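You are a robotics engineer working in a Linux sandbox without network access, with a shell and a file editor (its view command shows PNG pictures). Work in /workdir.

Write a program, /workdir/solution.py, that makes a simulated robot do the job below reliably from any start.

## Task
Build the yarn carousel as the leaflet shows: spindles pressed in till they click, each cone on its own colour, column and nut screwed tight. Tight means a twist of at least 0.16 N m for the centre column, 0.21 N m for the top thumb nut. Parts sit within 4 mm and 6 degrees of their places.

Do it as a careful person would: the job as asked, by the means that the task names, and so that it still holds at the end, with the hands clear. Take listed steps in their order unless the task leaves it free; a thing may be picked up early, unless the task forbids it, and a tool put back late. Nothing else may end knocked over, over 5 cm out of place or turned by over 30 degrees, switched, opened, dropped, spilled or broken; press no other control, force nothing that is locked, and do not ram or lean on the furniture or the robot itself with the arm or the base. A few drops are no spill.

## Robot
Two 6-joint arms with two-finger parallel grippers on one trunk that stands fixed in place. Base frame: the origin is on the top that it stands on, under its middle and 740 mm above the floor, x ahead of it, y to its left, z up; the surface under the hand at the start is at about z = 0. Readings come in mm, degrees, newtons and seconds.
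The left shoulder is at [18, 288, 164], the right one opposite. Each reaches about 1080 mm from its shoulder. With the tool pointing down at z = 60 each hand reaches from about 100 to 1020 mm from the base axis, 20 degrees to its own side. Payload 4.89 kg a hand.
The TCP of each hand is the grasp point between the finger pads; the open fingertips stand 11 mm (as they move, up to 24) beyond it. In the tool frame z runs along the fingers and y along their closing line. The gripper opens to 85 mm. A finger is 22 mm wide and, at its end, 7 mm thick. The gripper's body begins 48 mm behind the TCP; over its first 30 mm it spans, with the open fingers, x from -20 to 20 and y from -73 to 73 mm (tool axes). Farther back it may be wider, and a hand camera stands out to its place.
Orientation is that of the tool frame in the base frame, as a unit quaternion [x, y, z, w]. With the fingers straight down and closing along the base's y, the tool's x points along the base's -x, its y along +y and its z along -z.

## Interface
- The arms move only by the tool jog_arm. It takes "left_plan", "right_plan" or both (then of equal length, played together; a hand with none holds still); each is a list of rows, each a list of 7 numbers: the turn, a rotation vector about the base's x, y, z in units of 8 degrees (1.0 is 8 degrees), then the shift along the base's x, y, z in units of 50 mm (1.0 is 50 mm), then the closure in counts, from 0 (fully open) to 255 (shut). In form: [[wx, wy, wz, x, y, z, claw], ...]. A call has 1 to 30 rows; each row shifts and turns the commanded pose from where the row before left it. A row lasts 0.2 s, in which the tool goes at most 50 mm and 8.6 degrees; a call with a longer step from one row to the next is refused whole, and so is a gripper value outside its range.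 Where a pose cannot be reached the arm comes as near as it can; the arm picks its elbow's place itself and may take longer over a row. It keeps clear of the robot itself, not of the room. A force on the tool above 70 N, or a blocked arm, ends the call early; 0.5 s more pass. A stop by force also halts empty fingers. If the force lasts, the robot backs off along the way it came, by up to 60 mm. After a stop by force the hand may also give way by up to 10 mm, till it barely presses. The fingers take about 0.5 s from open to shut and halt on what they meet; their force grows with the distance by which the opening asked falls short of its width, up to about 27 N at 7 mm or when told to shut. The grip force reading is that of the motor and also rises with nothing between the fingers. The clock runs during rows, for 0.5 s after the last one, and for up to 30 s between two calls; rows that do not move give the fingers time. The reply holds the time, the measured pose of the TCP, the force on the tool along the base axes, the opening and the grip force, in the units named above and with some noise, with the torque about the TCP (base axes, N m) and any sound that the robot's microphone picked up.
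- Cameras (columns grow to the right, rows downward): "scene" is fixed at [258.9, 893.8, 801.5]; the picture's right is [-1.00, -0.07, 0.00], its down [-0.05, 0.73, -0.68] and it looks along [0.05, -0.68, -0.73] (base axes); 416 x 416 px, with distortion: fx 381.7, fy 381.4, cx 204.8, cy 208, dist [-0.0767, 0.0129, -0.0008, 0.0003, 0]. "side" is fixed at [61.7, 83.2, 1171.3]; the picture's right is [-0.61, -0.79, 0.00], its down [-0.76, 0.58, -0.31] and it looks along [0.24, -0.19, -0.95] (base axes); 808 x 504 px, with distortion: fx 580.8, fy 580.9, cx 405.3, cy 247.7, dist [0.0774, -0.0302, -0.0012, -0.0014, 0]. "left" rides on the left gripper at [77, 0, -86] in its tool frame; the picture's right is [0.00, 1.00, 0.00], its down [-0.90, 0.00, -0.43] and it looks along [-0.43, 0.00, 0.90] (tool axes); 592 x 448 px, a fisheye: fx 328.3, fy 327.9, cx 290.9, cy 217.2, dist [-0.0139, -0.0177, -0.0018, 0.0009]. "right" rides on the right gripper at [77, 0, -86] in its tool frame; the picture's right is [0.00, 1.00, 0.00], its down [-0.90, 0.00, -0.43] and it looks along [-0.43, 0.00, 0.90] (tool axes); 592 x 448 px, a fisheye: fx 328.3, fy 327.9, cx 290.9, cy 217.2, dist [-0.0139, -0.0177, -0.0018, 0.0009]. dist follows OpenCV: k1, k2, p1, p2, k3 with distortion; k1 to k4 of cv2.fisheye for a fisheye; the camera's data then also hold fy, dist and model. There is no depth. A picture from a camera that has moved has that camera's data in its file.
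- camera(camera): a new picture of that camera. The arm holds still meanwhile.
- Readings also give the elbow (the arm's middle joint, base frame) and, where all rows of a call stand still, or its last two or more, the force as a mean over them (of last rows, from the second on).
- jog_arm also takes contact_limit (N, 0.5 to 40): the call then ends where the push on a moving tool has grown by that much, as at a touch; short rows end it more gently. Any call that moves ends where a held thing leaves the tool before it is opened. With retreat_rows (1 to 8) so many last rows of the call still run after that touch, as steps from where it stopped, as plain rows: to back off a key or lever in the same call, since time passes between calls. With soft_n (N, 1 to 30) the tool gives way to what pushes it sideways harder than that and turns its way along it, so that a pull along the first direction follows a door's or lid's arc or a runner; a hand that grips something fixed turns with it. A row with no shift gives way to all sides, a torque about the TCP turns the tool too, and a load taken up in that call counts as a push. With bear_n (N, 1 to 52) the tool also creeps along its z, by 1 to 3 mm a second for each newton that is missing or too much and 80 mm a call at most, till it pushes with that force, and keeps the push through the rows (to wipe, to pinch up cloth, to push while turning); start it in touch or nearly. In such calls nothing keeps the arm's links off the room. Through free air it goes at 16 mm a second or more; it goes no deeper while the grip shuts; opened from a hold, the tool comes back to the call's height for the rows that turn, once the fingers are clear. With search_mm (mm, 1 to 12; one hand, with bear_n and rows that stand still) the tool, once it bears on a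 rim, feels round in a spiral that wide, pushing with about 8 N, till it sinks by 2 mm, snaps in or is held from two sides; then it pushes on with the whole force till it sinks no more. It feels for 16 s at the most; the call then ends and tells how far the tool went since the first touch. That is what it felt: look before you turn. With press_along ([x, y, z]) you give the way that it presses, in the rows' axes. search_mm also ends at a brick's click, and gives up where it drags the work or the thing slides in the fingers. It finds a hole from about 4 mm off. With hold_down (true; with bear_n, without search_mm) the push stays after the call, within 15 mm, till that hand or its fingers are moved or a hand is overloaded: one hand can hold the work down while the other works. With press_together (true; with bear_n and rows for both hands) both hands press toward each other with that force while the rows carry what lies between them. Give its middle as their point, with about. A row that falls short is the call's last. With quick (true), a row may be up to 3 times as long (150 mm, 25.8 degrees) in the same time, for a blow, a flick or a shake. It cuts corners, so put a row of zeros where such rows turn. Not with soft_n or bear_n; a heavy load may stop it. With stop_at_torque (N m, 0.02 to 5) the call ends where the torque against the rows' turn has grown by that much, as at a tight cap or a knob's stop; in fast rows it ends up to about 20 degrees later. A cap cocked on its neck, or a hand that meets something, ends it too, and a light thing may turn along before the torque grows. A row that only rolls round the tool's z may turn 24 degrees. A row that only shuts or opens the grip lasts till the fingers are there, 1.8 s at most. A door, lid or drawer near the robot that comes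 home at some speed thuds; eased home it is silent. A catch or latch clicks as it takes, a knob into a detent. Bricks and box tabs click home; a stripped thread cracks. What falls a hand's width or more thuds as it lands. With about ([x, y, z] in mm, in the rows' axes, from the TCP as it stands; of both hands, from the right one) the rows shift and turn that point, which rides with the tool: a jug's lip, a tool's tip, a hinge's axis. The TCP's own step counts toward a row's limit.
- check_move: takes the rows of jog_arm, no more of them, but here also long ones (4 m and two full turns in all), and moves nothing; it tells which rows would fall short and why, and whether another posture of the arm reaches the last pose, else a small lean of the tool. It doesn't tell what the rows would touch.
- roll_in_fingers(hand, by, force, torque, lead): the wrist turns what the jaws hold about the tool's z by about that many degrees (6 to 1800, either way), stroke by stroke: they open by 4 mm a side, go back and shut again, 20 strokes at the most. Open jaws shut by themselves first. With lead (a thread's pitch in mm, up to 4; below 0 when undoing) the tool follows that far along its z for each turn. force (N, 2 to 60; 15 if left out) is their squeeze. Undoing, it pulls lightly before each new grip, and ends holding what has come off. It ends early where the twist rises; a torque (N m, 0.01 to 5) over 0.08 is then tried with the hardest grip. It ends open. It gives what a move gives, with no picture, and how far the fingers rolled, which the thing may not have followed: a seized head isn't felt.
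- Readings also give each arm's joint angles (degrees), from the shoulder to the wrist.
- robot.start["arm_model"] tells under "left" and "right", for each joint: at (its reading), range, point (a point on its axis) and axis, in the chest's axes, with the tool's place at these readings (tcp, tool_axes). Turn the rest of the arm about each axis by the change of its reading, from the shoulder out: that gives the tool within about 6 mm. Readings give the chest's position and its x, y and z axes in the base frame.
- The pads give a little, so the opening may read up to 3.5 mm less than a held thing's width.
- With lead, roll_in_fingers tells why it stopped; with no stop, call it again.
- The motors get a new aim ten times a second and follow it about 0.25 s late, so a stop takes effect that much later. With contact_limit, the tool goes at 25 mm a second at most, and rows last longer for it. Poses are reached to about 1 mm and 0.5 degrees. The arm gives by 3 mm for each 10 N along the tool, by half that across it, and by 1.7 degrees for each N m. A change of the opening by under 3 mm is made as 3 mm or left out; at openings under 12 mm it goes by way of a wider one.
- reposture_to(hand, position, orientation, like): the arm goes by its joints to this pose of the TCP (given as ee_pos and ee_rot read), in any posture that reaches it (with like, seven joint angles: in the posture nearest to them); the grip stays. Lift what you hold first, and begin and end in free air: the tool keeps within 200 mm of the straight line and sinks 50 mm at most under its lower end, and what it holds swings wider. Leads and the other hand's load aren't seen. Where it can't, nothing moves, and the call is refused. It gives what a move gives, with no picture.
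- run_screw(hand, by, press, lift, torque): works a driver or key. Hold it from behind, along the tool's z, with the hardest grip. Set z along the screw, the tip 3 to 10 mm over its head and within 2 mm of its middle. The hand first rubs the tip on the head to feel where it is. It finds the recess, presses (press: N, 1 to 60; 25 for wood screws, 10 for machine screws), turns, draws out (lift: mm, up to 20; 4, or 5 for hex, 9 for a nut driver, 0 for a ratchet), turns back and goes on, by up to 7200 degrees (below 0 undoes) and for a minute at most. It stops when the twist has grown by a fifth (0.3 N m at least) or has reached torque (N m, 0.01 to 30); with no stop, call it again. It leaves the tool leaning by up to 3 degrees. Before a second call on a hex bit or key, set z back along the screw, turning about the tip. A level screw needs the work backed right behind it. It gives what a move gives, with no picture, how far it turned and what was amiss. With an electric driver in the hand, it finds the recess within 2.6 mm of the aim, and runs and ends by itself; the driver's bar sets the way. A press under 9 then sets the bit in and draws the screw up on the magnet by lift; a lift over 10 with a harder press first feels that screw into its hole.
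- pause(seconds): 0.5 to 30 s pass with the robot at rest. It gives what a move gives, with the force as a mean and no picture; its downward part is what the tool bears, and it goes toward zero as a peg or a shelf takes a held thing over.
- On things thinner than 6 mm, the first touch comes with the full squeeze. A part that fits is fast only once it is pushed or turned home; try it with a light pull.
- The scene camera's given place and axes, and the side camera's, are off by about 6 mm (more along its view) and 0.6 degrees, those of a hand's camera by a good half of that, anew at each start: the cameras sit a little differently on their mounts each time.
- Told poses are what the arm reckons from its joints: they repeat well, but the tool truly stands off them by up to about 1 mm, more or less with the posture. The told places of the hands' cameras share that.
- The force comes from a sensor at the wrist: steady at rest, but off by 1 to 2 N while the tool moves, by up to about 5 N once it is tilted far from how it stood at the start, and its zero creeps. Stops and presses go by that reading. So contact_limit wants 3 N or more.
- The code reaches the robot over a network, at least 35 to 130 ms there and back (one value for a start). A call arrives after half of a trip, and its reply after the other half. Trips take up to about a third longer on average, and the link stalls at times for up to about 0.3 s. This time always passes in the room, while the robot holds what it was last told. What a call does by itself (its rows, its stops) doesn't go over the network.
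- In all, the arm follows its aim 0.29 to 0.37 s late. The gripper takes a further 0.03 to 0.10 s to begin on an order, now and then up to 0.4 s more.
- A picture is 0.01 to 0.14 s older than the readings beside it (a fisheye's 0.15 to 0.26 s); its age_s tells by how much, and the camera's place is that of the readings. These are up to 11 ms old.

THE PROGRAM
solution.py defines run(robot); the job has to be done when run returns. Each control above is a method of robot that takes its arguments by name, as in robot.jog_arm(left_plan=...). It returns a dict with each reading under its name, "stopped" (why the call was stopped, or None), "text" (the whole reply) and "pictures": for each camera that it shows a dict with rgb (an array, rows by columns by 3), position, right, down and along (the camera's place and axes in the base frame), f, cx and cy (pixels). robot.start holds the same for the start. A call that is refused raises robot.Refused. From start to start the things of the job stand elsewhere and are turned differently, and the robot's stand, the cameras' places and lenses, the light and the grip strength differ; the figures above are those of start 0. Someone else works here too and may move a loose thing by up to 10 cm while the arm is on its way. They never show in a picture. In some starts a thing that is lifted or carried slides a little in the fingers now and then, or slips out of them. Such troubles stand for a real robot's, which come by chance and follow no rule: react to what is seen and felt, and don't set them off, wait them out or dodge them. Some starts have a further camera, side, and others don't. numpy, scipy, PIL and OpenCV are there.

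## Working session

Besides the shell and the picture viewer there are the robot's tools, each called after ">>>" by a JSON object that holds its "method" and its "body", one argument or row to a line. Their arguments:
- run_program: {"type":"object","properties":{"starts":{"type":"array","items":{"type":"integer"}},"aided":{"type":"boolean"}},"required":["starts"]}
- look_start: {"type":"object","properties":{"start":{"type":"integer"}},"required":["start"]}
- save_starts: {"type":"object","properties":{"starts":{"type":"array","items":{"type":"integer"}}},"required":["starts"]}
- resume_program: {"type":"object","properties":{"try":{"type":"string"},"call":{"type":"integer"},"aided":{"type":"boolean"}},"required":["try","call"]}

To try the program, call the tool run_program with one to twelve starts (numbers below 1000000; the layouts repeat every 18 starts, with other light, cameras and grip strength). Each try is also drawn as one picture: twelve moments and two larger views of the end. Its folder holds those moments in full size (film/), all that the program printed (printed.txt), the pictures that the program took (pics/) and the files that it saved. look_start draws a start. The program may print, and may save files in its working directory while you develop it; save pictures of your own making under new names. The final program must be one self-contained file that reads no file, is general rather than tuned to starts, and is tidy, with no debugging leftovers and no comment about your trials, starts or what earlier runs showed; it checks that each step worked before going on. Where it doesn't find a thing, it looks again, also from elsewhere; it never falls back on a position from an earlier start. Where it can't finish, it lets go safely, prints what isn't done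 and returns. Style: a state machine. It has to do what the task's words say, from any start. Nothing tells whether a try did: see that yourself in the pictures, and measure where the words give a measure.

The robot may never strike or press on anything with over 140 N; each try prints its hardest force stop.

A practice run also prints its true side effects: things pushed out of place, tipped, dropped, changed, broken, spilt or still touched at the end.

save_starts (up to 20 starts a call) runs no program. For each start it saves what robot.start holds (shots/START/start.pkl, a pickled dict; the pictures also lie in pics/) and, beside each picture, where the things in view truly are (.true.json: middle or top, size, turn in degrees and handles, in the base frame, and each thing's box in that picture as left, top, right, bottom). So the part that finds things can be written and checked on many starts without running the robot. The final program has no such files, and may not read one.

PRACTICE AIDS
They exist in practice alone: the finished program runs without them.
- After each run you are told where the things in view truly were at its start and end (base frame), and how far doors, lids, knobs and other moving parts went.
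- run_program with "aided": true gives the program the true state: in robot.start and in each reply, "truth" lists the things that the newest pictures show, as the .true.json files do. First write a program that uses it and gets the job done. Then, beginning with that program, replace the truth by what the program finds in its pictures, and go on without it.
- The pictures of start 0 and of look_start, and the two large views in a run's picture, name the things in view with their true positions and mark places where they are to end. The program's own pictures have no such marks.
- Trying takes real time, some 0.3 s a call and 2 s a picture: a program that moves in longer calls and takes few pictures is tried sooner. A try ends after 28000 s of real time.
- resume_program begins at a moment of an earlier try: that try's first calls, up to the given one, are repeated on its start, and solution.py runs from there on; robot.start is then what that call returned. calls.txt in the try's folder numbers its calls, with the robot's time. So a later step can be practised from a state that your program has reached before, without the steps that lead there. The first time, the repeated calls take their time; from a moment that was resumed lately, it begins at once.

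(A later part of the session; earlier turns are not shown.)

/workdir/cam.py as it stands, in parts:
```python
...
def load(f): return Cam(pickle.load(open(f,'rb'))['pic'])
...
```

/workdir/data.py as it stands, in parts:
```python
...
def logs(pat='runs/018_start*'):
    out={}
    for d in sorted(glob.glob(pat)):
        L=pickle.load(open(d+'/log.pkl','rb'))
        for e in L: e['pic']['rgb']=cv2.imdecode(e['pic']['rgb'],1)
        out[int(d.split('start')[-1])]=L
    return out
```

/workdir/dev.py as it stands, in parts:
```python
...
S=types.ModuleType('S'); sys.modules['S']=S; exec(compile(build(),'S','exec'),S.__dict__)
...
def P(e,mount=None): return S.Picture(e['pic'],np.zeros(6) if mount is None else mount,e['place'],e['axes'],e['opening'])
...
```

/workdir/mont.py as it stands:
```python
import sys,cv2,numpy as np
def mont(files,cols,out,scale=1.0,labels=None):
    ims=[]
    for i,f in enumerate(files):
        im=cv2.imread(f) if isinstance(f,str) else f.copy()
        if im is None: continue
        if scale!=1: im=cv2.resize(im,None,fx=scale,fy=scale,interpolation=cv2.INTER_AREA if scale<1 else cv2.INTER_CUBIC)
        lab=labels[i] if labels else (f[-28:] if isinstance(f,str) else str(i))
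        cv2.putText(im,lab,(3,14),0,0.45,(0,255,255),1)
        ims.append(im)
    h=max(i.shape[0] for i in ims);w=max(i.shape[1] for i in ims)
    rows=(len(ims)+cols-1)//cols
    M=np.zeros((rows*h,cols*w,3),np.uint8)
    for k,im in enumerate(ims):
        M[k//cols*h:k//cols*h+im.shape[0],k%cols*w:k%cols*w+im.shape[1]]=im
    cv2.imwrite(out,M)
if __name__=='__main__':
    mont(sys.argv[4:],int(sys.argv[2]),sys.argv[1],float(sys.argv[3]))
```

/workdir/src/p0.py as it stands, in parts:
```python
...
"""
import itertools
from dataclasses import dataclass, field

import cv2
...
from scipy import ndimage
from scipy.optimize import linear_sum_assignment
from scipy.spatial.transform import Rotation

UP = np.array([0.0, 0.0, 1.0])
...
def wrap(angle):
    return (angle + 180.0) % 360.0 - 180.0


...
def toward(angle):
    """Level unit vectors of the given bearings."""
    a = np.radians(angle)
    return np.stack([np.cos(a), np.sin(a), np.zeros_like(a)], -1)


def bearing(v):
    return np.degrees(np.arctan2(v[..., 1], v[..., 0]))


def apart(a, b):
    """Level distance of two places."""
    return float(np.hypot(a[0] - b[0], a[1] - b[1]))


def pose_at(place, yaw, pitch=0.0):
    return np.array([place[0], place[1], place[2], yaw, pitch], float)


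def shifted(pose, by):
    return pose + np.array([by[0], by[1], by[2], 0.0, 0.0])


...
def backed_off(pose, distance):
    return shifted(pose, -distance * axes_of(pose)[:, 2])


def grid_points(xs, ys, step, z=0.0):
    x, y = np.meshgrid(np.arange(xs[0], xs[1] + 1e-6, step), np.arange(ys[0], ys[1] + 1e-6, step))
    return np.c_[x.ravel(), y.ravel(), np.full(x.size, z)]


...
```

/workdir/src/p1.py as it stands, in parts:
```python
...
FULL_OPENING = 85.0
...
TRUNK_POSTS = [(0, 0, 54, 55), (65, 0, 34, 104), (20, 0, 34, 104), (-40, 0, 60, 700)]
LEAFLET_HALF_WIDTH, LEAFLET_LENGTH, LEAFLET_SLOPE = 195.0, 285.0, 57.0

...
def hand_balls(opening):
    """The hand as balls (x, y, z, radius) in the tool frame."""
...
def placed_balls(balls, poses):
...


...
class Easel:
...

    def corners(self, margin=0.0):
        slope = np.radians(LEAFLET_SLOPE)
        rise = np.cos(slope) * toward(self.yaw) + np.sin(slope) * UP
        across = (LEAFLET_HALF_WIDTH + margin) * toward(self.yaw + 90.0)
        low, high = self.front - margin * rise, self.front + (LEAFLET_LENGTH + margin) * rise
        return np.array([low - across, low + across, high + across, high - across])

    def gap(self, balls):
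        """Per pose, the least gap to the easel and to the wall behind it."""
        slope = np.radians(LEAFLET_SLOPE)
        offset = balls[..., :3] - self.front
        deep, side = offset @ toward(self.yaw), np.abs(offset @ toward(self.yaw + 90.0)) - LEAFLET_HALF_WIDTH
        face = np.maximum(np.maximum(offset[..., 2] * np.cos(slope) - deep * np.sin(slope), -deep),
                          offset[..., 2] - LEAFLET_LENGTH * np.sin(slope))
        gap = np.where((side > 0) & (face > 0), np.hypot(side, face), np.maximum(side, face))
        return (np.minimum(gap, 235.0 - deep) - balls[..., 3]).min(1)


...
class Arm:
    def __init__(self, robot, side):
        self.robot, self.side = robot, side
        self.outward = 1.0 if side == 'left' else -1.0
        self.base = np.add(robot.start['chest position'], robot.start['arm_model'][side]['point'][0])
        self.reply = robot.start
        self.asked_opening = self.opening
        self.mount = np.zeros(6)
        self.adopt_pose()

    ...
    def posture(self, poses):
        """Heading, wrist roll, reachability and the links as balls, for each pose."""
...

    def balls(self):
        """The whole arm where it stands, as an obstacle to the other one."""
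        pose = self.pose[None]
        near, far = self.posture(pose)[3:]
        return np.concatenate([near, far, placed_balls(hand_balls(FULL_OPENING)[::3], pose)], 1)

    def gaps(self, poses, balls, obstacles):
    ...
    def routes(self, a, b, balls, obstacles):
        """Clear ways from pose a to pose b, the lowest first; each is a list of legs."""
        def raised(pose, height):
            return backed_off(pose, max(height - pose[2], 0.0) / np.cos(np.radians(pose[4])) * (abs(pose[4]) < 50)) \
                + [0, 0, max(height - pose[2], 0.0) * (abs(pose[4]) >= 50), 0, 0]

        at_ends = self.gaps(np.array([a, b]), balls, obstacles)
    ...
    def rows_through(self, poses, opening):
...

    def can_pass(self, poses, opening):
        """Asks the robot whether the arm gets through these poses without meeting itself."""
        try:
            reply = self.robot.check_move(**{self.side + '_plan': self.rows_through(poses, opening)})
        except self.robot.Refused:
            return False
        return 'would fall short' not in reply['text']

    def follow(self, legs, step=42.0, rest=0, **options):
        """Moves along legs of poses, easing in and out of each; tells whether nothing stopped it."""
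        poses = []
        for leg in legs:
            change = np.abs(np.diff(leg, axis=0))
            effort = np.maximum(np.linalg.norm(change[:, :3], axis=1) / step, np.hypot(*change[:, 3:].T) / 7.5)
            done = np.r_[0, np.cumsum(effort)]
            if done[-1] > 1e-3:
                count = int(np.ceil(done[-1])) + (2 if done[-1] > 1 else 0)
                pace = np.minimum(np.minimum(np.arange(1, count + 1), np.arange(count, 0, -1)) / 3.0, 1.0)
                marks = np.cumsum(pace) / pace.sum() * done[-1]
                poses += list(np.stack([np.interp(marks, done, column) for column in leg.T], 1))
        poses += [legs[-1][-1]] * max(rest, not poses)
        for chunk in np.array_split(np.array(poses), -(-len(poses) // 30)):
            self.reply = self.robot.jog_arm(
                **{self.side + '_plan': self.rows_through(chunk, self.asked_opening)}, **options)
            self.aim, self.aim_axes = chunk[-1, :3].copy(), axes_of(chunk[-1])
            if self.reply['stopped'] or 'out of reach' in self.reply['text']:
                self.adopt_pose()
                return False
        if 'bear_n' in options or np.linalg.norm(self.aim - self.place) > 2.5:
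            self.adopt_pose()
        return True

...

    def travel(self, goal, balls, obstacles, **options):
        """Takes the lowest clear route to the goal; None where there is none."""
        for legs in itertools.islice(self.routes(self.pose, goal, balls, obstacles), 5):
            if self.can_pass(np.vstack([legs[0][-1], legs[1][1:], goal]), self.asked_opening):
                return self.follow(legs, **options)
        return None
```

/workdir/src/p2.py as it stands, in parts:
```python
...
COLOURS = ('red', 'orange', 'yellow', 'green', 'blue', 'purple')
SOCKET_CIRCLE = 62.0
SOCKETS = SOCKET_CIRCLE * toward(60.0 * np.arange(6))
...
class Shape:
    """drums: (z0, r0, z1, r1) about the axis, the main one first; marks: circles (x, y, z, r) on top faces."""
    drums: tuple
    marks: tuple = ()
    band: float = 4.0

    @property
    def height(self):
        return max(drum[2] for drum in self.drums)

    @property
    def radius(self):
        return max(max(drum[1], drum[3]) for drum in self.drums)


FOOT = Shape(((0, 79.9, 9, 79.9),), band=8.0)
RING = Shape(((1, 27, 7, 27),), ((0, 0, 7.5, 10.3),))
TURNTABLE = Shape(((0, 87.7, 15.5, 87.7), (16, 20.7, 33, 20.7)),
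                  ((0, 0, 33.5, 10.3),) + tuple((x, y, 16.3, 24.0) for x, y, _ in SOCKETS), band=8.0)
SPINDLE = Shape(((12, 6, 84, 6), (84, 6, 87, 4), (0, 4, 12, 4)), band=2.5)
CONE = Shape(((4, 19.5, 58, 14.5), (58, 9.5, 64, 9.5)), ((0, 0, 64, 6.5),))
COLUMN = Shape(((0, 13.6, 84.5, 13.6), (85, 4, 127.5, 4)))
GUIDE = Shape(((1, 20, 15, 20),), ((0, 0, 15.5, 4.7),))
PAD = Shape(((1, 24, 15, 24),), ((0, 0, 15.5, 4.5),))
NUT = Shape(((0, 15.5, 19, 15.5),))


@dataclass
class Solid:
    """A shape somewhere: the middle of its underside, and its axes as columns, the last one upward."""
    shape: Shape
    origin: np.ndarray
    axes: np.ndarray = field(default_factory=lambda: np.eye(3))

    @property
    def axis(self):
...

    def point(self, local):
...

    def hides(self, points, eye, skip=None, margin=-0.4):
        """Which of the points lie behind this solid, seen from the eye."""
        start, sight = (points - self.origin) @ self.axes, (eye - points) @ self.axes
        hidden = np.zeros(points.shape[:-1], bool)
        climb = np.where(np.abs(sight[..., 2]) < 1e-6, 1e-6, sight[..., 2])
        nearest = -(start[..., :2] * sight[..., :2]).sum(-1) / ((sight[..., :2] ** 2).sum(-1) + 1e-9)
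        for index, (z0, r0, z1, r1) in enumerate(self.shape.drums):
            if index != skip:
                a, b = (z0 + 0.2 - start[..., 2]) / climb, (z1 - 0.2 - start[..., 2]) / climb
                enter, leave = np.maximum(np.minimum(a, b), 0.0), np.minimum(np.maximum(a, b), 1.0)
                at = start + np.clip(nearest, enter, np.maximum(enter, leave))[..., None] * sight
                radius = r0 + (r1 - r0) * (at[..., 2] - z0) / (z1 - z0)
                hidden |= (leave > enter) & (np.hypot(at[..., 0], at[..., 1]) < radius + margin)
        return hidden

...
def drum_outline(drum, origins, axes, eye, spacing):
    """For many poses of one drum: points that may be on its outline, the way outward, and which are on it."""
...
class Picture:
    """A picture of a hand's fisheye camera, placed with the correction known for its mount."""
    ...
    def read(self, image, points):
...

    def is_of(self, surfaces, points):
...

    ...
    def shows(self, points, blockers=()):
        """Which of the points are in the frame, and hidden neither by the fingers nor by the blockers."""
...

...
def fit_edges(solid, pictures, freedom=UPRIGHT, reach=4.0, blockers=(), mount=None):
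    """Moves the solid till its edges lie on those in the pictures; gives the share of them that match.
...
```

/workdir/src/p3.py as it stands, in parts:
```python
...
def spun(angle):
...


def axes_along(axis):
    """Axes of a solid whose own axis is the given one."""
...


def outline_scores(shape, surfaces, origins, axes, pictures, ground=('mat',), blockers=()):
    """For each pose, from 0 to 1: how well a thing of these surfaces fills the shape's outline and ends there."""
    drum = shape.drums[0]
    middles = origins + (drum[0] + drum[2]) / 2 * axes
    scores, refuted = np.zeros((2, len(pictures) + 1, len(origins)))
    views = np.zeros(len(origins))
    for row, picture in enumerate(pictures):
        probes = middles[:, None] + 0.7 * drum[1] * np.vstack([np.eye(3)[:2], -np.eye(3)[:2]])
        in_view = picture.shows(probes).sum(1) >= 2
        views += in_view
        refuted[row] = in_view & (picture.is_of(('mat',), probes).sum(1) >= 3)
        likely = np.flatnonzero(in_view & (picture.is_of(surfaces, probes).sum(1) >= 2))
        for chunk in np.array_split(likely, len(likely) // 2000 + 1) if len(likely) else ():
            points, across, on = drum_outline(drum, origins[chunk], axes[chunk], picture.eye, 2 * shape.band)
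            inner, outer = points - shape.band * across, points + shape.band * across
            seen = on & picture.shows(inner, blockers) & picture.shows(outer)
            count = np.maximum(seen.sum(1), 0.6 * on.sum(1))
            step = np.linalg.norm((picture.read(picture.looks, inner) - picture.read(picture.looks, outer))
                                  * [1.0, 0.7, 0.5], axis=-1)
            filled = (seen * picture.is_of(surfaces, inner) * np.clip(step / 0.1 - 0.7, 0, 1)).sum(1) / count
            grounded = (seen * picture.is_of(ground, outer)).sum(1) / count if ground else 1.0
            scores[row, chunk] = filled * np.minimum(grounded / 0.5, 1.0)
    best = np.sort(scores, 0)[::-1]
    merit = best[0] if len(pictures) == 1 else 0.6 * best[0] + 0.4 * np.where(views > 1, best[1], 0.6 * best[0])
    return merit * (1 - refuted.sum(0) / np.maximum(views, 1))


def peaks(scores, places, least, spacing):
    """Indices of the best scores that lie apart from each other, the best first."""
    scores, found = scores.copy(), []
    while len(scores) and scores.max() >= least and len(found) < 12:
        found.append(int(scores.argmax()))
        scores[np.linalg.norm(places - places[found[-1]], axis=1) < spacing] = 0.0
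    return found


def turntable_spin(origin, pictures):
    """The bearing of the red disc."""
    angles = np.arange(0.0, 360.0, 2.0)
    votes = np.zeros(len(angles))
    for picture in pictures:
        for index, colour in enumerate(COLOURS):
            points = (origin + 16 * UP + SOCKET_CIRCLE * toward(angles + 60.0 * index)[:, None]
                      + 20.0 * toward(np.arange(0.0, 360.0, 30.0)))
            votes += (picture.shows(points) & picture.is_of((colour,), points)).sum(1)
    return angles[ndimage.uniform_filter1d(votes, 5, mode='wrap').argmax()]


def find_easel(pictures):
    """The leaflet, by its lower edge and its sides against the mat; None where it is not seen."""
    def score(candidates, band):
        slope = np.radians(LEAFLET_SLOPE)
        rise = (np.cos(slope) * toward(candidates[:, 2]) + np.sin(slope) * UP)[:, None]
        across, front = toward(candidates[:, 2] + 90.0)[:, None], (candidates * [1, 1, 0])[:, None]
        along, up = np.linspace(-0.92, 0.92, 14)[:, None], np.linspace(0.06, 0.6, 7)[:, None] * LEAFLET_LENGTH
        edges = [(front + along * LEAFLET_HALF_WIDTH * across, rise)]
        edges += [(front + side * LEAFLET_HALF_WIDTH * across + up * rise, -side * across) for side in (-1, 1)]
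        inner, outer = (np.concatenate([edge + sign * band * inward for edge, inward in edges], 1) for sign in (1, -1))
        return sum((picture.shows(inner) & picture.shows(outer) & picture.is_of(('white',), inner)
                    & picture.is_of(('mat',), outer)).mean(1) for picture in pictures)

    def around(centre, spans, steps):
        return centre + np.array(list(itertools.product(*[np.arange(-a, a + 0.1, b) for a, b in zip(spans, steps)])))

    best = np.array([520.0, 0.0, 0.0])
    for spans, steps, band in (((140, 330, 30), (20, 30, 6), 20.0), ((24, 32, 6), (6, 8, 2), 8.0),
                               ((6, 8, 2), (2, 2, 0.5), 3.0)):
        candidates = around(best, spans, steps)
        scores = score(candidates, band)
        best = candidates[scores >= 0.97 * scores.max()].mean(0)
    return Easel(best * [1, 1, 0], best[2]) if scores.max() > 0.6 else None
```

```bash
cd /workdir/src; python3 - <<'E'
s=open('p1.py').read()
s=s.replace('195.0, 285.0, 57.0','214.0, 306.0, 60.0')
a=s.index('    def corners(self'); b=s.index('    def gap(self, balls):')
s=s[:a]+s[b:]
s=s.replace('''        self.mount = np.zeros(6)
''','''        self.mount, self.tint = np.zeros(6), None
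''')
s=s.replace('''    def balls(self):
        """The whole arm where it stands, as an obstacle to the other one."""
        pose = self.pose[None]
        near, far = self.posture(pose)[3:]
        return np.concatenate([near, far, placed_balls(hand_balls(FULL_OPENING)[::3], pose)], 1)
''','''    def station(self, radius, angle, height, pitch=0.0):
        """A pose given from the arm's base; the angle counts away from the other arm."""
        place = self.base * [1, 1, 0] + radius * toward(self.outward * angle) + height * UP
        return pose_at(place, self.outward * angle, pitch)

    def balls(self, pose):
        """The whole arm at a pose, as an obstacle to the other one."""
        near, far = self.posture(pose[None])[3:]
        return np.concatenate([near, far, placed_balls(hand_balls(FULL_OPENING)[::3], pose[None])], 1)
''')
s=s.replace('''        def raised(pose, height):
            return backed_off(pose, max(height - pose[2], 0.0) / np.cos(np.radians(pose[4])) * (abs(pose[4]) < 50)) \\
                + [0, 0, max(height - pose[2], 0.0) * (abs(pose[4]) >= 50), 0, 0]
''','''        def raised(pose, height):
            lean = np.radians(np.clip(pose[4], -30.0, 30.0))
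            return shifted(pose, max(height - pose[2], 0.0) * (UP - np.tan(lean) * toward(pose[3])))
''')
a=s.index('    def travel(self')
s=s[:a]+'''    def settle(self, goal):
        """Comes down to the goal, and takes out what friction leaves of the way."""
        self.line(shifted(goal, 2 * UP), step=20.0, rest=1)
        for _ in range(2):
            miss = (goal[:3] - self.place) * [1, 1, 0]
            self.line(shifted(self.pose, miss * (np.linalg.norm(miss) > 0.3) - UP), rest=1)

    def lower(self, distance, step, push):
        """Goes straight down till the push grows by so many newtons; tells whether it did."""
        return distance > 0.2 and not self.line(shifted(self.pose, -distance * UP), step=step, contact_limit=push)

    def route_to(self, goal, balls, obstacles, beyond=()):
        """The lowest clear route that the robot agrees to, along with the poses beyond it; or None."""
        for legs in itertools.islice(self.routes(self.pose, goal, balls, obstacles), 4):
            short = self.short_rows(np.vstack([legs[0][-1], legs[1][1:], goal, *beyond]))
            if not short:
                return legs
            if min(short) > len(legs[1]):
                break
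        return None

    def look(self):
        data = self.robot.camera(camera=self.side)['pictures'][self.side]
        return Picture(data, self.mount, self.place, self.axes, self.opening, self.tint)

'''
a=s.index('    def can_pass'); b=s.index('    def follow')
s=s[:a]+'''    def short_rows(self, poses):
        """Asks the robot which of these poses, counted from 1, the arm would not get to."""
        try:
            reply = self.robot.check_move(**{self.side + '_plan': self.rows_through(poses, self.asked_opening)})
        except self.robot.Refused:
            return [1]
        verdict = str(reply.get(self.side + ' hand would fall short', ''))
        return [int(row) for row in re.findall(r'\\d+', verdict)[:1]]

'''+s[b:]
open('p1.py','w').write(s)
s=open('p0.py').read()
s=s.replace('import itertools\n','import itertools\nimport re\n').replace('from scipy.optimize import linear_sum_assignment\n','')
open('p0.py','w').write(s)

s=open('p2.py').read()
s=s.replace('''    """drums: (z0, r0, z1, r1) about the axis, the main one first; marks: circles (x, y, z, r) on top faces."""
    drums: tuple
    marks: tuple = ()
    band: float = 4.0
''','''    """A part's form about its own axis.

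    drums: (z0, r0, z1, r1) that make its outline, the main one first
    marks: circles (x, y, z, r) that show from above
    extra: drums that take room but have no plain outline
    band: how far inside and outside of the outline its colour is sampled
    """
    drums: tuple
    marks: tuple = ()
    extra: tuple = ()
    band: float = 4.0
''')
s=s.replace('''        return max(drum[2] for drum in self.drums)
''','''        return max(drum[2] for drum in self.drums + self.extra)
''').replace('''        return max(max(drum[1], drum[3]) for drum in self.drums)
''','''        return max(drum[1] for drum in self.drums + self.extra)
''')
s=s.replace("FOOT = Shape(((0, 79.9, 9, 79.9),), band=8.0)","FOOT = Shape(((0, 79.9, 9, 79.9),), extra=((9, 78, 12, 78), (12, 10, 54, 10), (54, 4, 68, 4)), band=8.0)\nRACK = Shape(((0, 20, 260, 20),), band=7.0)")
s=s.replace("GUIDE = Shape(((1, 20, 15, 20),), ((0, 0, 15.5, 4.7),))","GUIDE = Shape(((1, 20, 15, 20),), ((0, 0, 15.5, 4.7),), extra=((5, 55, 11, 55),))")
s=s.replace("NUT = Shape(((0, 15.5, 19, 15.5),))","NUT = Shape(((0, 15.5, 19, 15.5),), extra=((19, 12, 24, 12),))")
s=s.replace('''    def hides(self''','''    @property
    def middle(self):
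        return self.point([0, 0, self.shape.height / 2])

    @property
    def upright(self):
        return self.axis[2] > 0.87

    def posts(self):
        """Upright posts (x, y, radius, top) that enclose it."""
        posts, sine = [], np.hypot(*self.axis[:2])
        for z0, r0, z1, r1 in self.shape.drums + self.shape.extra:
            cuts = np.linspace(z0, z1, int((z1 - z0) * sine / 12) + 2)
            for a, b in zip(cuts, cuts[1:]):
                ends, radius = self.point([[0, 0, a], [0, 0, b]]), np.interp(a, [z0, z1], [r0, r1])
                posts.append((*ends.mean(0)[:2], np.hypot(radius, (b - a) * sine / 2), ends[:, 2].max() + radius * sine))
        return posts

    def balls(self):
        """Small balls (x, y, z, radius) just under its skin."""
        points = []
        for z0, r0, z1, r1 in self.shape.drums + self.shape.extra:
            for z in np.linspace(z0 + 3, z1 - 3, int((z1 - z0) / 22) + 2):
                radius = np.interp(z, [z0, z1], [r0, r1]) - 3
                points += list(z * UP + radius * toward(np.linspace(0, 360, int(radius / 3) + 2, endpoint=False)))
        return np.c_[self.point(points), np.full(len(points), 4.0)]

    def hides(self''')
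open('p2.py','w').write(s)

s=open('p3.py').read()
a=s.index('def outline_scores'); b=s.index('def peaks')
s=s[:a]+'''def outline_scores(shape, surfaces, middles, axes, pictures, ground=('mat',), blockers=()):
    """For each pose, from 0 to 1: how well a thing of these surfaces fills the shape's outline and ends there."""
    drum = shape.drums[0]
    origins = middles - (drum[0] + drum[2]) / 2 * axes
    scores, refuted = np.zeros((2, len(pictures) + 1, len(origins)))
    views = np.zeros(len(origins))
    for row, picture in enumerate(pictures):
        probes = middles[:, None] + 0.7 * drum[1] * toward(np.arange(4) * 90.0)
        in_view = picture.shows(probes).sum(1) >= 2
        views += in_view
        refuted[row] = in_view & (picture.is_of(('mat',), probes).sum(1) >= 3)
        likely = np.flatnonzero(in_view & (picture.is_of(surfaces, probes).sum(1) >= 2))
        for chunk in np.array_split(likely, len(likely) // 2000 + 1) if len(likely) else ():
            points, across, on = drum_outline(drum, origins[chunk], axes[chunk], picture.eye, 2 * shape.band)
            inner, outer = points - shape.band * across, points + shape.band * across
            seen = on & picture.shows(inner, blockers) & picture.shows(outer)
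            count = np.maximum(seen.sum(1), 0.6 * on.sum(1))
            step = np.linalg.norm((picture.read(picture.looks, inner) - picture.read(picture.looks, outer))
                                  * [1.0, 0.7, 0.5], axis=-1)
            filled = (seen * picture.is_of(surfaces, inner) * np.clip(step / 0.1 - 0.7, 0, 1)).sum(1) / count
            grounded = (seen * picture.is_of(ground, outer)).sum(1) / count if ground else 1.0
            scores[row, chunk] = filled * np.minimum(grounded / 0.5, 1.0)
    best = np.sort(scores, 0)[::-1]
    merit = best[0] if len(pictures) == 1 else 0.6 * best[0] + 0.4 * np.where(views > 1, best[1], 0.6 * best[0])
    return merit * (1 - refuted.sum(0) / np.maximum(views, 1))


def likely_places(surfaces, pictures, places, radius):
    """Those of the places about which the pictures show these surfaces."""
    probes = places[:, None] + np.vstack([np.zeros(3), 0.6 * radius * toward(np.arange(3) * 120.0)])
    views = hits = 0
    for picture in pictures:
        seen = picture.shows(probes)
        views += seen[:, 0]
        hits += (seen & picture.is_of(surfaces, probes)).sum(1) >= 2
    return places[(hits > 0) & (hits >= 0.45 * views)]


def seek(shape, surfaces, pictures, places, axes=UP[None], least=0.45, **options):
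    """The best poses, as (score, solid), for a shape whose main drum has its middle at one of the places."""
    places = likely_places(surfaces, pictures, places, shape.drums[0][1])
    middles, axes = np.repeat(places, len(axes), 0), np.tile(axes, (len(places), 1))
    scores = outline_scores(shape, surfaces, middles, axes, pictures, **options)
    waist = (shape.drums[0][0] + shape.drums[0][2]) / 2
    return [(scores[i], Solid(shape, middles[i] - waist * axes[i], axes_along(axes[i])))
            for i in peaks(scores, middles, least, max(shape.drums[0][1], 15.0))]


def waist_grid(shape, centre, span):
    """Places for the middle of the main drum, about a given one and level with it."""
    return grid_points((centre[0] - span, centre[0] + span), (centre[1] - span, centre[1] + span),
                       0.8 * shape.band, centre[2])


'''+s[b:]
s=s.replace('''        return sum((picture.shows(inner) & picture.shows(outer) & picture.is_of(('white',), inner)
                    & picture.is_of(('mat',), outer)).mean(1) for picture in pictures)
''','''        inward = (inner - outer) * [1, 1, 0]
        inward[:, :len(along)] *= -1
        return sum((picture.shows(inner) & picture.shows(outer) & (((picture.eye - inner) * inward).sum(-1) > 0)
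                    & picture.is_of(('white',), inner) & picture.is_of(('mat',), outer)).mean(1)
                   for picture in pictures)
''').replace("inward = (inner - outer) * [1, 1, 0]\n        inward[:, :len(along)] *= -1","inward = inner - outer")
open('p3.py','w').write(s)
s=open('p2.py').read()
s=s.replace('''    @property
    def radius(self):''','''    @property
    def waist(self):
        """The height of the main drum's middle."""
        return (self.drums[0][0] + self.drums[0][2]) / 2

    @property
    def radius(self):''').replace("return self.point([0, 0, self.shape.height / 2])","return self.origin + self.shape.waist * self.axis")
open('p2.py','w').write(s)
s=open('p3.py').read()
s=s.replace("middles - (drum[0] + drum[2]) / 2 * axes","middles - shape.waist * axes").replace("    waist = (shape.drums[0][0] + shape.drums[0][2]) / 2\n","").replace("middles[i] - waist * axes[i]","middles[i] - shape.waist * axes[i]")
open('p3.py','w').write(s)
E
cat > p4.py <<'E'

# ---------------------------------------------------------------------------------------------
# What is known of the table
# ---------------------------------------------------------------------------------------------

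@dataclass(frozen=True)
class Kind:
    """How a part is held and where it goes; heights are those of its underside, but for pinch.

    width: the opening at which the fingers hold it
    pinch: the height on the part down to which the fingers come
    bite: how far above that the middle of the grip lies
    entry, seat: where it meets its peg or socket, and where it comes to rest
    twist: the torque that it is screwed down with, in N m
    """
    shape: Shape
    width: float
    pinch: float
    bite: float
    entry: float
    seat: float
    twist: float = 0.0


KINDS = {
    'ring': Kind(RING, 53.7, 2.0, 3.5, 54.0, 12.0),
    'turntable': Kind(TURNTABLE, 41.5, 18.5, 9.0, 54.0, 20.0),
    'spindle': Kind(SPINDLE, 11.9, 58.0, 12.0, 36.0, 24.5),
    'cone': Kind(CONE, 33.3, 28.0, 12.0, 111.5, 36.0),
    'column': Kind(COLUMN, 27.5, 64.0, 12.0, 68.0, 55.0, 0.3),
    'guide': Kind(GUIDE, 38.5, 10.5, 3.5, 183.0, 140.0),
    'pad': Kind(PAD, 41.0, 2.5, 8.0, 183.0, 156.0),
    'nut': Kind(NUT, 31.3, 3.0, 9.0, 183.0, 172.0, 0.32),
}
FOOT_SURFACES = ('dark', 'white')
RACK_TOP, RACK_PITCH, SPINDLE_IN_RACK = 27.0, 42.0, 12.0
TABLE = ((-20.0, 730.0), (-780.0, 780.0))


@dataclass(eq=False)
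class Part:
    name: str
    kind: Kind
    surfaces: tuple
    socket: int = None
    solid: Solid = None
    home: bool = False
    setbacks: int = 0

    @property
    def shape(self):
        return self.kind.shape


def leaflet_parts():
    """The parts in the order of the leaflet."""
    return ([Part('thrust ring', KINDS['ring'], ('white',)), Part('turntable', KINDS['turntable'], ('wood',) + COLOURS)]
            + [Part(f'spindle on {colour}', KINDS['spindle'], ('wood',), i) for i, colour in enumerate(COLOURS)]
            + [Part(f'{colour} cone', KINDS['cone'], (colour,), i) for i, colour in enumerate(COLOURS)]
            + [Part('centre column', KINDS['column'], ('wood',)), Part('yarn guide', KINDS['guide'], ('wood',)),
               Part('felt pad', KINDS['pad'], ('pink',)), Part('thumb nut', KINDS['nut'], ('wood',))])


class Table:
    def __init__(self, arms):
        self.parts = leaflet_parts()
        self.turntable = self.parts[1]
        self.foot = self.rack = self.easel = None
        self.fixed_posts = TRUNK_POSTS + [(*arm.base[:2], *size) for arm in arms for size in ((76, 100), (62, 235))]
        self.pictures = []

    def solids(self, without=None):
        return [part.solid for part in self.parts if part.solid is not None and part is not without]

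    def posts(self, without=None):
        posts = self.fixed_posts + [post for solid in self.solids(without) for post in solid.posts()]
        if self.foot is not None:
            posts += self.foot.posts()
        if self.rack is not None:
            posts += [(*self.rack.point([0, 0, z])[:2], 27.0, RACK_TOP) for z in np.linspace(12, 248, 11)]
        return np.array(posts, float)

    def seat_of(self, part):
        """Where the middle of a part's underside belongs."""
        place = self.foot.origin if part.socket is None else self.turntable.solid.point(SOCKETS[part.socket])
        return np.array([place[0], place[1], part.kind.seat])

    def move_carousel(self, origin, axes=None):
        """Takes the foot to be at a new place, with all that is built on it."""
        self.foot.origin = origin * [1, 1, 0]
        for part in self.parts:
            if part.home:
                part.solid = Solid(part.shape, self.seat_of(part), part.solid.axes)
                if part is self.turntable and axes is not None:
                    part.solid.axes = axes

    def is_taken(self, solid, part=None):
        """Whether something else is known to be where this solid would be."""
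        if self.easel is not None and self.easel.gap(np.r_[solid.middle, 0.0][None, None])[0] < 5.0:
            return True
        radius = min(solid.shape.drums[0][1], 20.0)
        posts = self.posts(part)
        over = np.hypot(*(posts[:, :2] - solid.middle[:2]).T) < posts[:, 2] + 0.5 * radius
        return bool((over & (posts[:, 3] > solid.middle[2] - 0.5 * radius)).any())

    def recheck_carousel(self, picture, span=14.0, blockers=()):
        """Measures the foot, or the turntable once it is on, in a picture; tells whether that worked."""
        mounted = self.turntable.home
        solid, surfaces = (self.turntable.solid, self.turntable.surfaces) if mounted else (self.foot, FOOT_SURFACES)
        blockers = [*blockers, *self.solids(self.turntable)]
        guesses = [Solid(solid.shape, solid.origin, solid.axes)]
        guesses += [guess for _, guess in seek(solid.shape, surfaces, [picture], waist_grid(solid.shape, solid.middle, span),
                                               least=0.3, blockers=blockers)[:1]]
        best, best_share = None, 0.6
        for guess in guesses:
            if mounted:
                guess.axes = spun(turntable_spin(guess.origin, [picture], bearing(solid.axes[:, 0])))
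            share = fit_edges(guess, [picture], reach=6.0, blockers=blockers)
            if share > best_share + (0.05 if best else 0.0):
                best, best_share = guess, share
        if best is not None:
            self.move_carousel(best.origin, best.axes)
        return best is not None

    def recheck(self, part, picture, span):
        """Measures a loose part in a picture, near its last place and standing as it did; tells whether that worked."""
        last = part.solid
        blockers = [solid for solid in self.solids(part) if apart(solid.origin, last.origin) < 150]
        ground = ('mat',) if span > 30 else None
        for _, guess in seek(part.shape, part.surfaces, [picture], waist_grid(part.shape, last.middle, span),
                             last.axis[None], 0.4, ground=ground, blockers=blockers)[:3]:
            if part is self.turntable:
                guess.axes = spun(turntable_spin(guess.origin, [picture]))
            share = fit_edges(guess, [picture], blockers=blockers)
            if share > 0.58 and (span < 30 or not self.is_taken(guess, part)):
                part.solid = guess
                return True
        return False

    def take_stock(self, pictures):
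        """Finds the foot, the rack and all loose parts that stand upright in pictures of the whole table."""
        self.pictures = pictures
        self.easel = self.easel or find_easel(pictures)
        loose = [part for part in self.parts if not part.home]
        for part in loose:
            part.solid = None
        self.rack = None
        if not self.parts[0].home:
            self.foot = None
            feet = seek(FOOT, FOOT_SURFACES, pictures, grid_points(*TABLE, 6.0, FOOT.waist), least=0.7)
            self.foot = feet[0][1] if feet else None
            if self.foot is not None:
                fit_edges(self.foot, pictures)
        racks = seek(RACK, ('wood',), pictures, grid_points(*TABLE, 8.0, 13.0), toward(np.arange(0.0, 180.0, 3.0)))
        self.rack = racks[0][1] if racks else None
        sightings = []
        for part in loose:
            if part.shape is not SPINDLE:
                places = grid_points(*TABLE, 0.9 * part.shape.band, part.shape.waist)
                found = [item for item in seek(part.shape, part.surfaces, pictures, places) if not self.is_taken(item[1])]
                sightings += [(score, part, solid) for score, solid in found[:4]]
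        for score, part, solid in sorted(sightings, key=lambda sighting: -sighting[0]):
            if part.solid is None and not self.is_taken(solid):
                if part is self.turntable:
                    solid.axes = spun(turntable_spin(solid.origin, pictures))
                if score + fit_edges(solid, pictures, reach=3.0) > 0.9:
                    part.solid = solid
        if self.rack is not None:
            line = self.rack.point([[0, 0, z] for z in np.arange(0.0, 262.0, 2.0)])
            places = (line[:, None] + np.arange(-10.0, 10.1, 2.0)[:, None] * np.cross(UP, self.rack.axis)).reshape(-1, 3)
            places[:, 2] = SPINDLE_IN_RACK + SPINDLE.waist
            found = []
            for _, solid in seek(SPINDLE, ('wood',), pictures, places, least=0.7, ground=None):
                if all(apart(solid.origin, other.origin) > 0.75 * RACK_PITCH for other in found):
                    found.append(solid)
            spindles = [part for part in loose if part.shape is SPINDLE]
            found = sorted(found[:len(spindles)], key=lambda solid: -solid.origin[1])
            for part, solid in zip(spindles, found):
                fit_edges(solid, pictures, reach=2.0)
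                part.solid = solid

E
python3 - <<'E'
s=open('/workdir/src/p3.py').read()
a=s.index('def turntable_spin'); b=s.index('def find_easel')
s=s[:a]+'''def turntable_spin(origin, pictures, last=None):
    """The bearing of the red disc; where the pictures leave a choice, the one nearest to the last."""
    angles = np.arange(0.0, 360.0, 1.5)
    votes = np.zeros(len(angles)) if last is None else -np.abs(wrap(angles - last)) / 20.0
    for picture in pictures:
        for index, colour in enumerate(COLOURS):
            points = (origin + 16 * UP + SOCKET_CIRCLE * toward(angles + 60.0 * index)[:, None]
                      + 22.0 * toward(np.arange(0.0, 360.0, 15.0)))
            votes += (picture.shows(points) & picture.is_of((colour,), points)).sum(1)
    return angles[ndimage.uniform_filter1d(votes, 5, mode='wrap').argmax()]


'''+s[b:]
open('/workdir/src/p3.py','w').write(s)
E
cd ..; cat > t4.py <<'E'
from dev import *
import time
np.set_printoptions(precision=1,suppress=True,linewidth=160)
D=logs(); M=pickle.load(open('mounts.pkl','rb'))
class A: 
    def __init__(s,y): s.base=np.array([60,y,164.])
for s,L in D.items():
  for cal in (0,1):
    E=[e for e in L if e['tag']=='survey']; pics=[P(e,M[s,e['side']]*cal) for e in E]
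    truth=E[0]['truth']+sum((e['truth'] for e in E),[]); t0=time.time()
    T=S.Table([A(420),A(-420)]); T.take_stock(pics)
    def nm(p):
        if p is None: return 'NONE'
        t=min(truth,key=lambda t:S.apart(t['centre'],p.origin)); d=S.apart(t['centre'],p.origin); return f"{t['name'].split()[-1][:4]}{d:.0f}" if d<25 else f'({p.origin[0]:.0f},{p.origin[1]:.0f})'
    print(s,round(time.time()-t0,1),T.easel.front[:2],round(T.easel.yaw,1),T.rack.middle,nm(T.foot),' '.join(nm(p.solid) for p in T.parts))
E
python3 t4.py
```

```text
18 17.8 [522.  90.] 5.0 [ 436. -220.   13.] foot5 ring5 turn3 spin2 spin4 spin3 spin4 (442,-283) (447,-324) cone6 cone5 cone4 cone13 cone10 cone9 colu7 guid8 pad3 (52,-86)
18 14.5 [526.  94.] 4.0 [ 436. -220.   13.] foot2 ring2 turn0 spin1 spin1 spin1 spin1 (443,-281) (449,-322) cone2 cone2 cone0 cone1 cone2 cone2 colu3 guid2 pad1 (56,-90)
19 16.4 [542.  68.] -5.5 [ 436. -180.   13.] foot2 ring5 turn5 spin6 spin2 spin1 spin1 (435,-244) (434,-285) cone2 cone6 cone1 cone6 cone5 cone1 colu2 guid6 pad2 (131,-186)
19 16.7 [544.  69.] -6.2 [ 436. -180.   13.] foot2 ring1 turn1 spin1 spin1 spin1 spin1 (433,-243) (433,-284) cone1 cone1 cone1 cone1 cone1 cone1 colu1 guid2 pad1 (134,-189)
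20 15.5 [538.  22.] -5.5 [ 332. -340.   13.] foot2 ring6 turn6 spin3 spin4 spin4 spin4 (322,-396) (323,-438) cone4 cone1 cone1 cone2 cone5 cone2 colu3 guid4 pad5 (254,-482)
20 14.6 [538.  26.] -5.0 [ 332. -340.   13.] foot1 ring1 turn1 spin1 spin1 spin1 spin2 (324,-400) (321,-441) cone2 cone1 cone1 cone0 cone1 cone3 colu1 guid1 pad2 (256,-485)
21 14.8 [552.  57.] -0.5 [ 436. -204.   13.] foot0 ring1 turn1 spin1 spin1 spin1 spin1 (423,-263) (415,-305) cone1 cone1 cone0 (196,175) cone1 cone1 colu1 guid3 pad1 (282,-417)
21 15.9 [552.   58.3] -0.7 [ 436. -204.   13.] foot0 ring1 turn0 spin1 spin1 spin1 spin1 (423,-263) (416,-305) cone0 cone1 cone1 cone0 cone1 cone1 colu1 guid0 pad1 (282,-416)
22 16.4 [450.  65.] 3.0 [ 396. -132.   13.] foot2 ring3 turn2 spin1 spin1 spin6 spin5 (395,-190) (394,-233) cone8 cone8 cone1 cone6 cone7 cone3 colu3 guid2 pad4 (28,-261)
22 15.5 [449.3  68.7] 3.3 [ 396. -132.   13.] foot1 ring1 turn1 spin1 spin1 spin1 spin1 (395,-196) (395,-238) cone1 cone1 cone0 cone0 cone1 cone2 colu1 guid2 pad0 (32,-267)
23 15.2 [512.  30.] -2.0 [ 412. -180.   13.] foot2 ring4 turn2 spin5 spin5 spin6 spin5 (400,-246) (394,-288) cone2 cone3 cone8 cone2 cone3 cone2 colu2 guid3 pad4 (309,-150)
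23 16.0 [514.8  29.2] -2.1 [ 412. -188.   13.] foot1 ring1 turn0 spin1 spin1 spin1 spin1 (403,-246) (397,-288) cone1 cone1 cone1 cone1 cone1 cone1 colu0 guid1 pad1 (311,-150)
```

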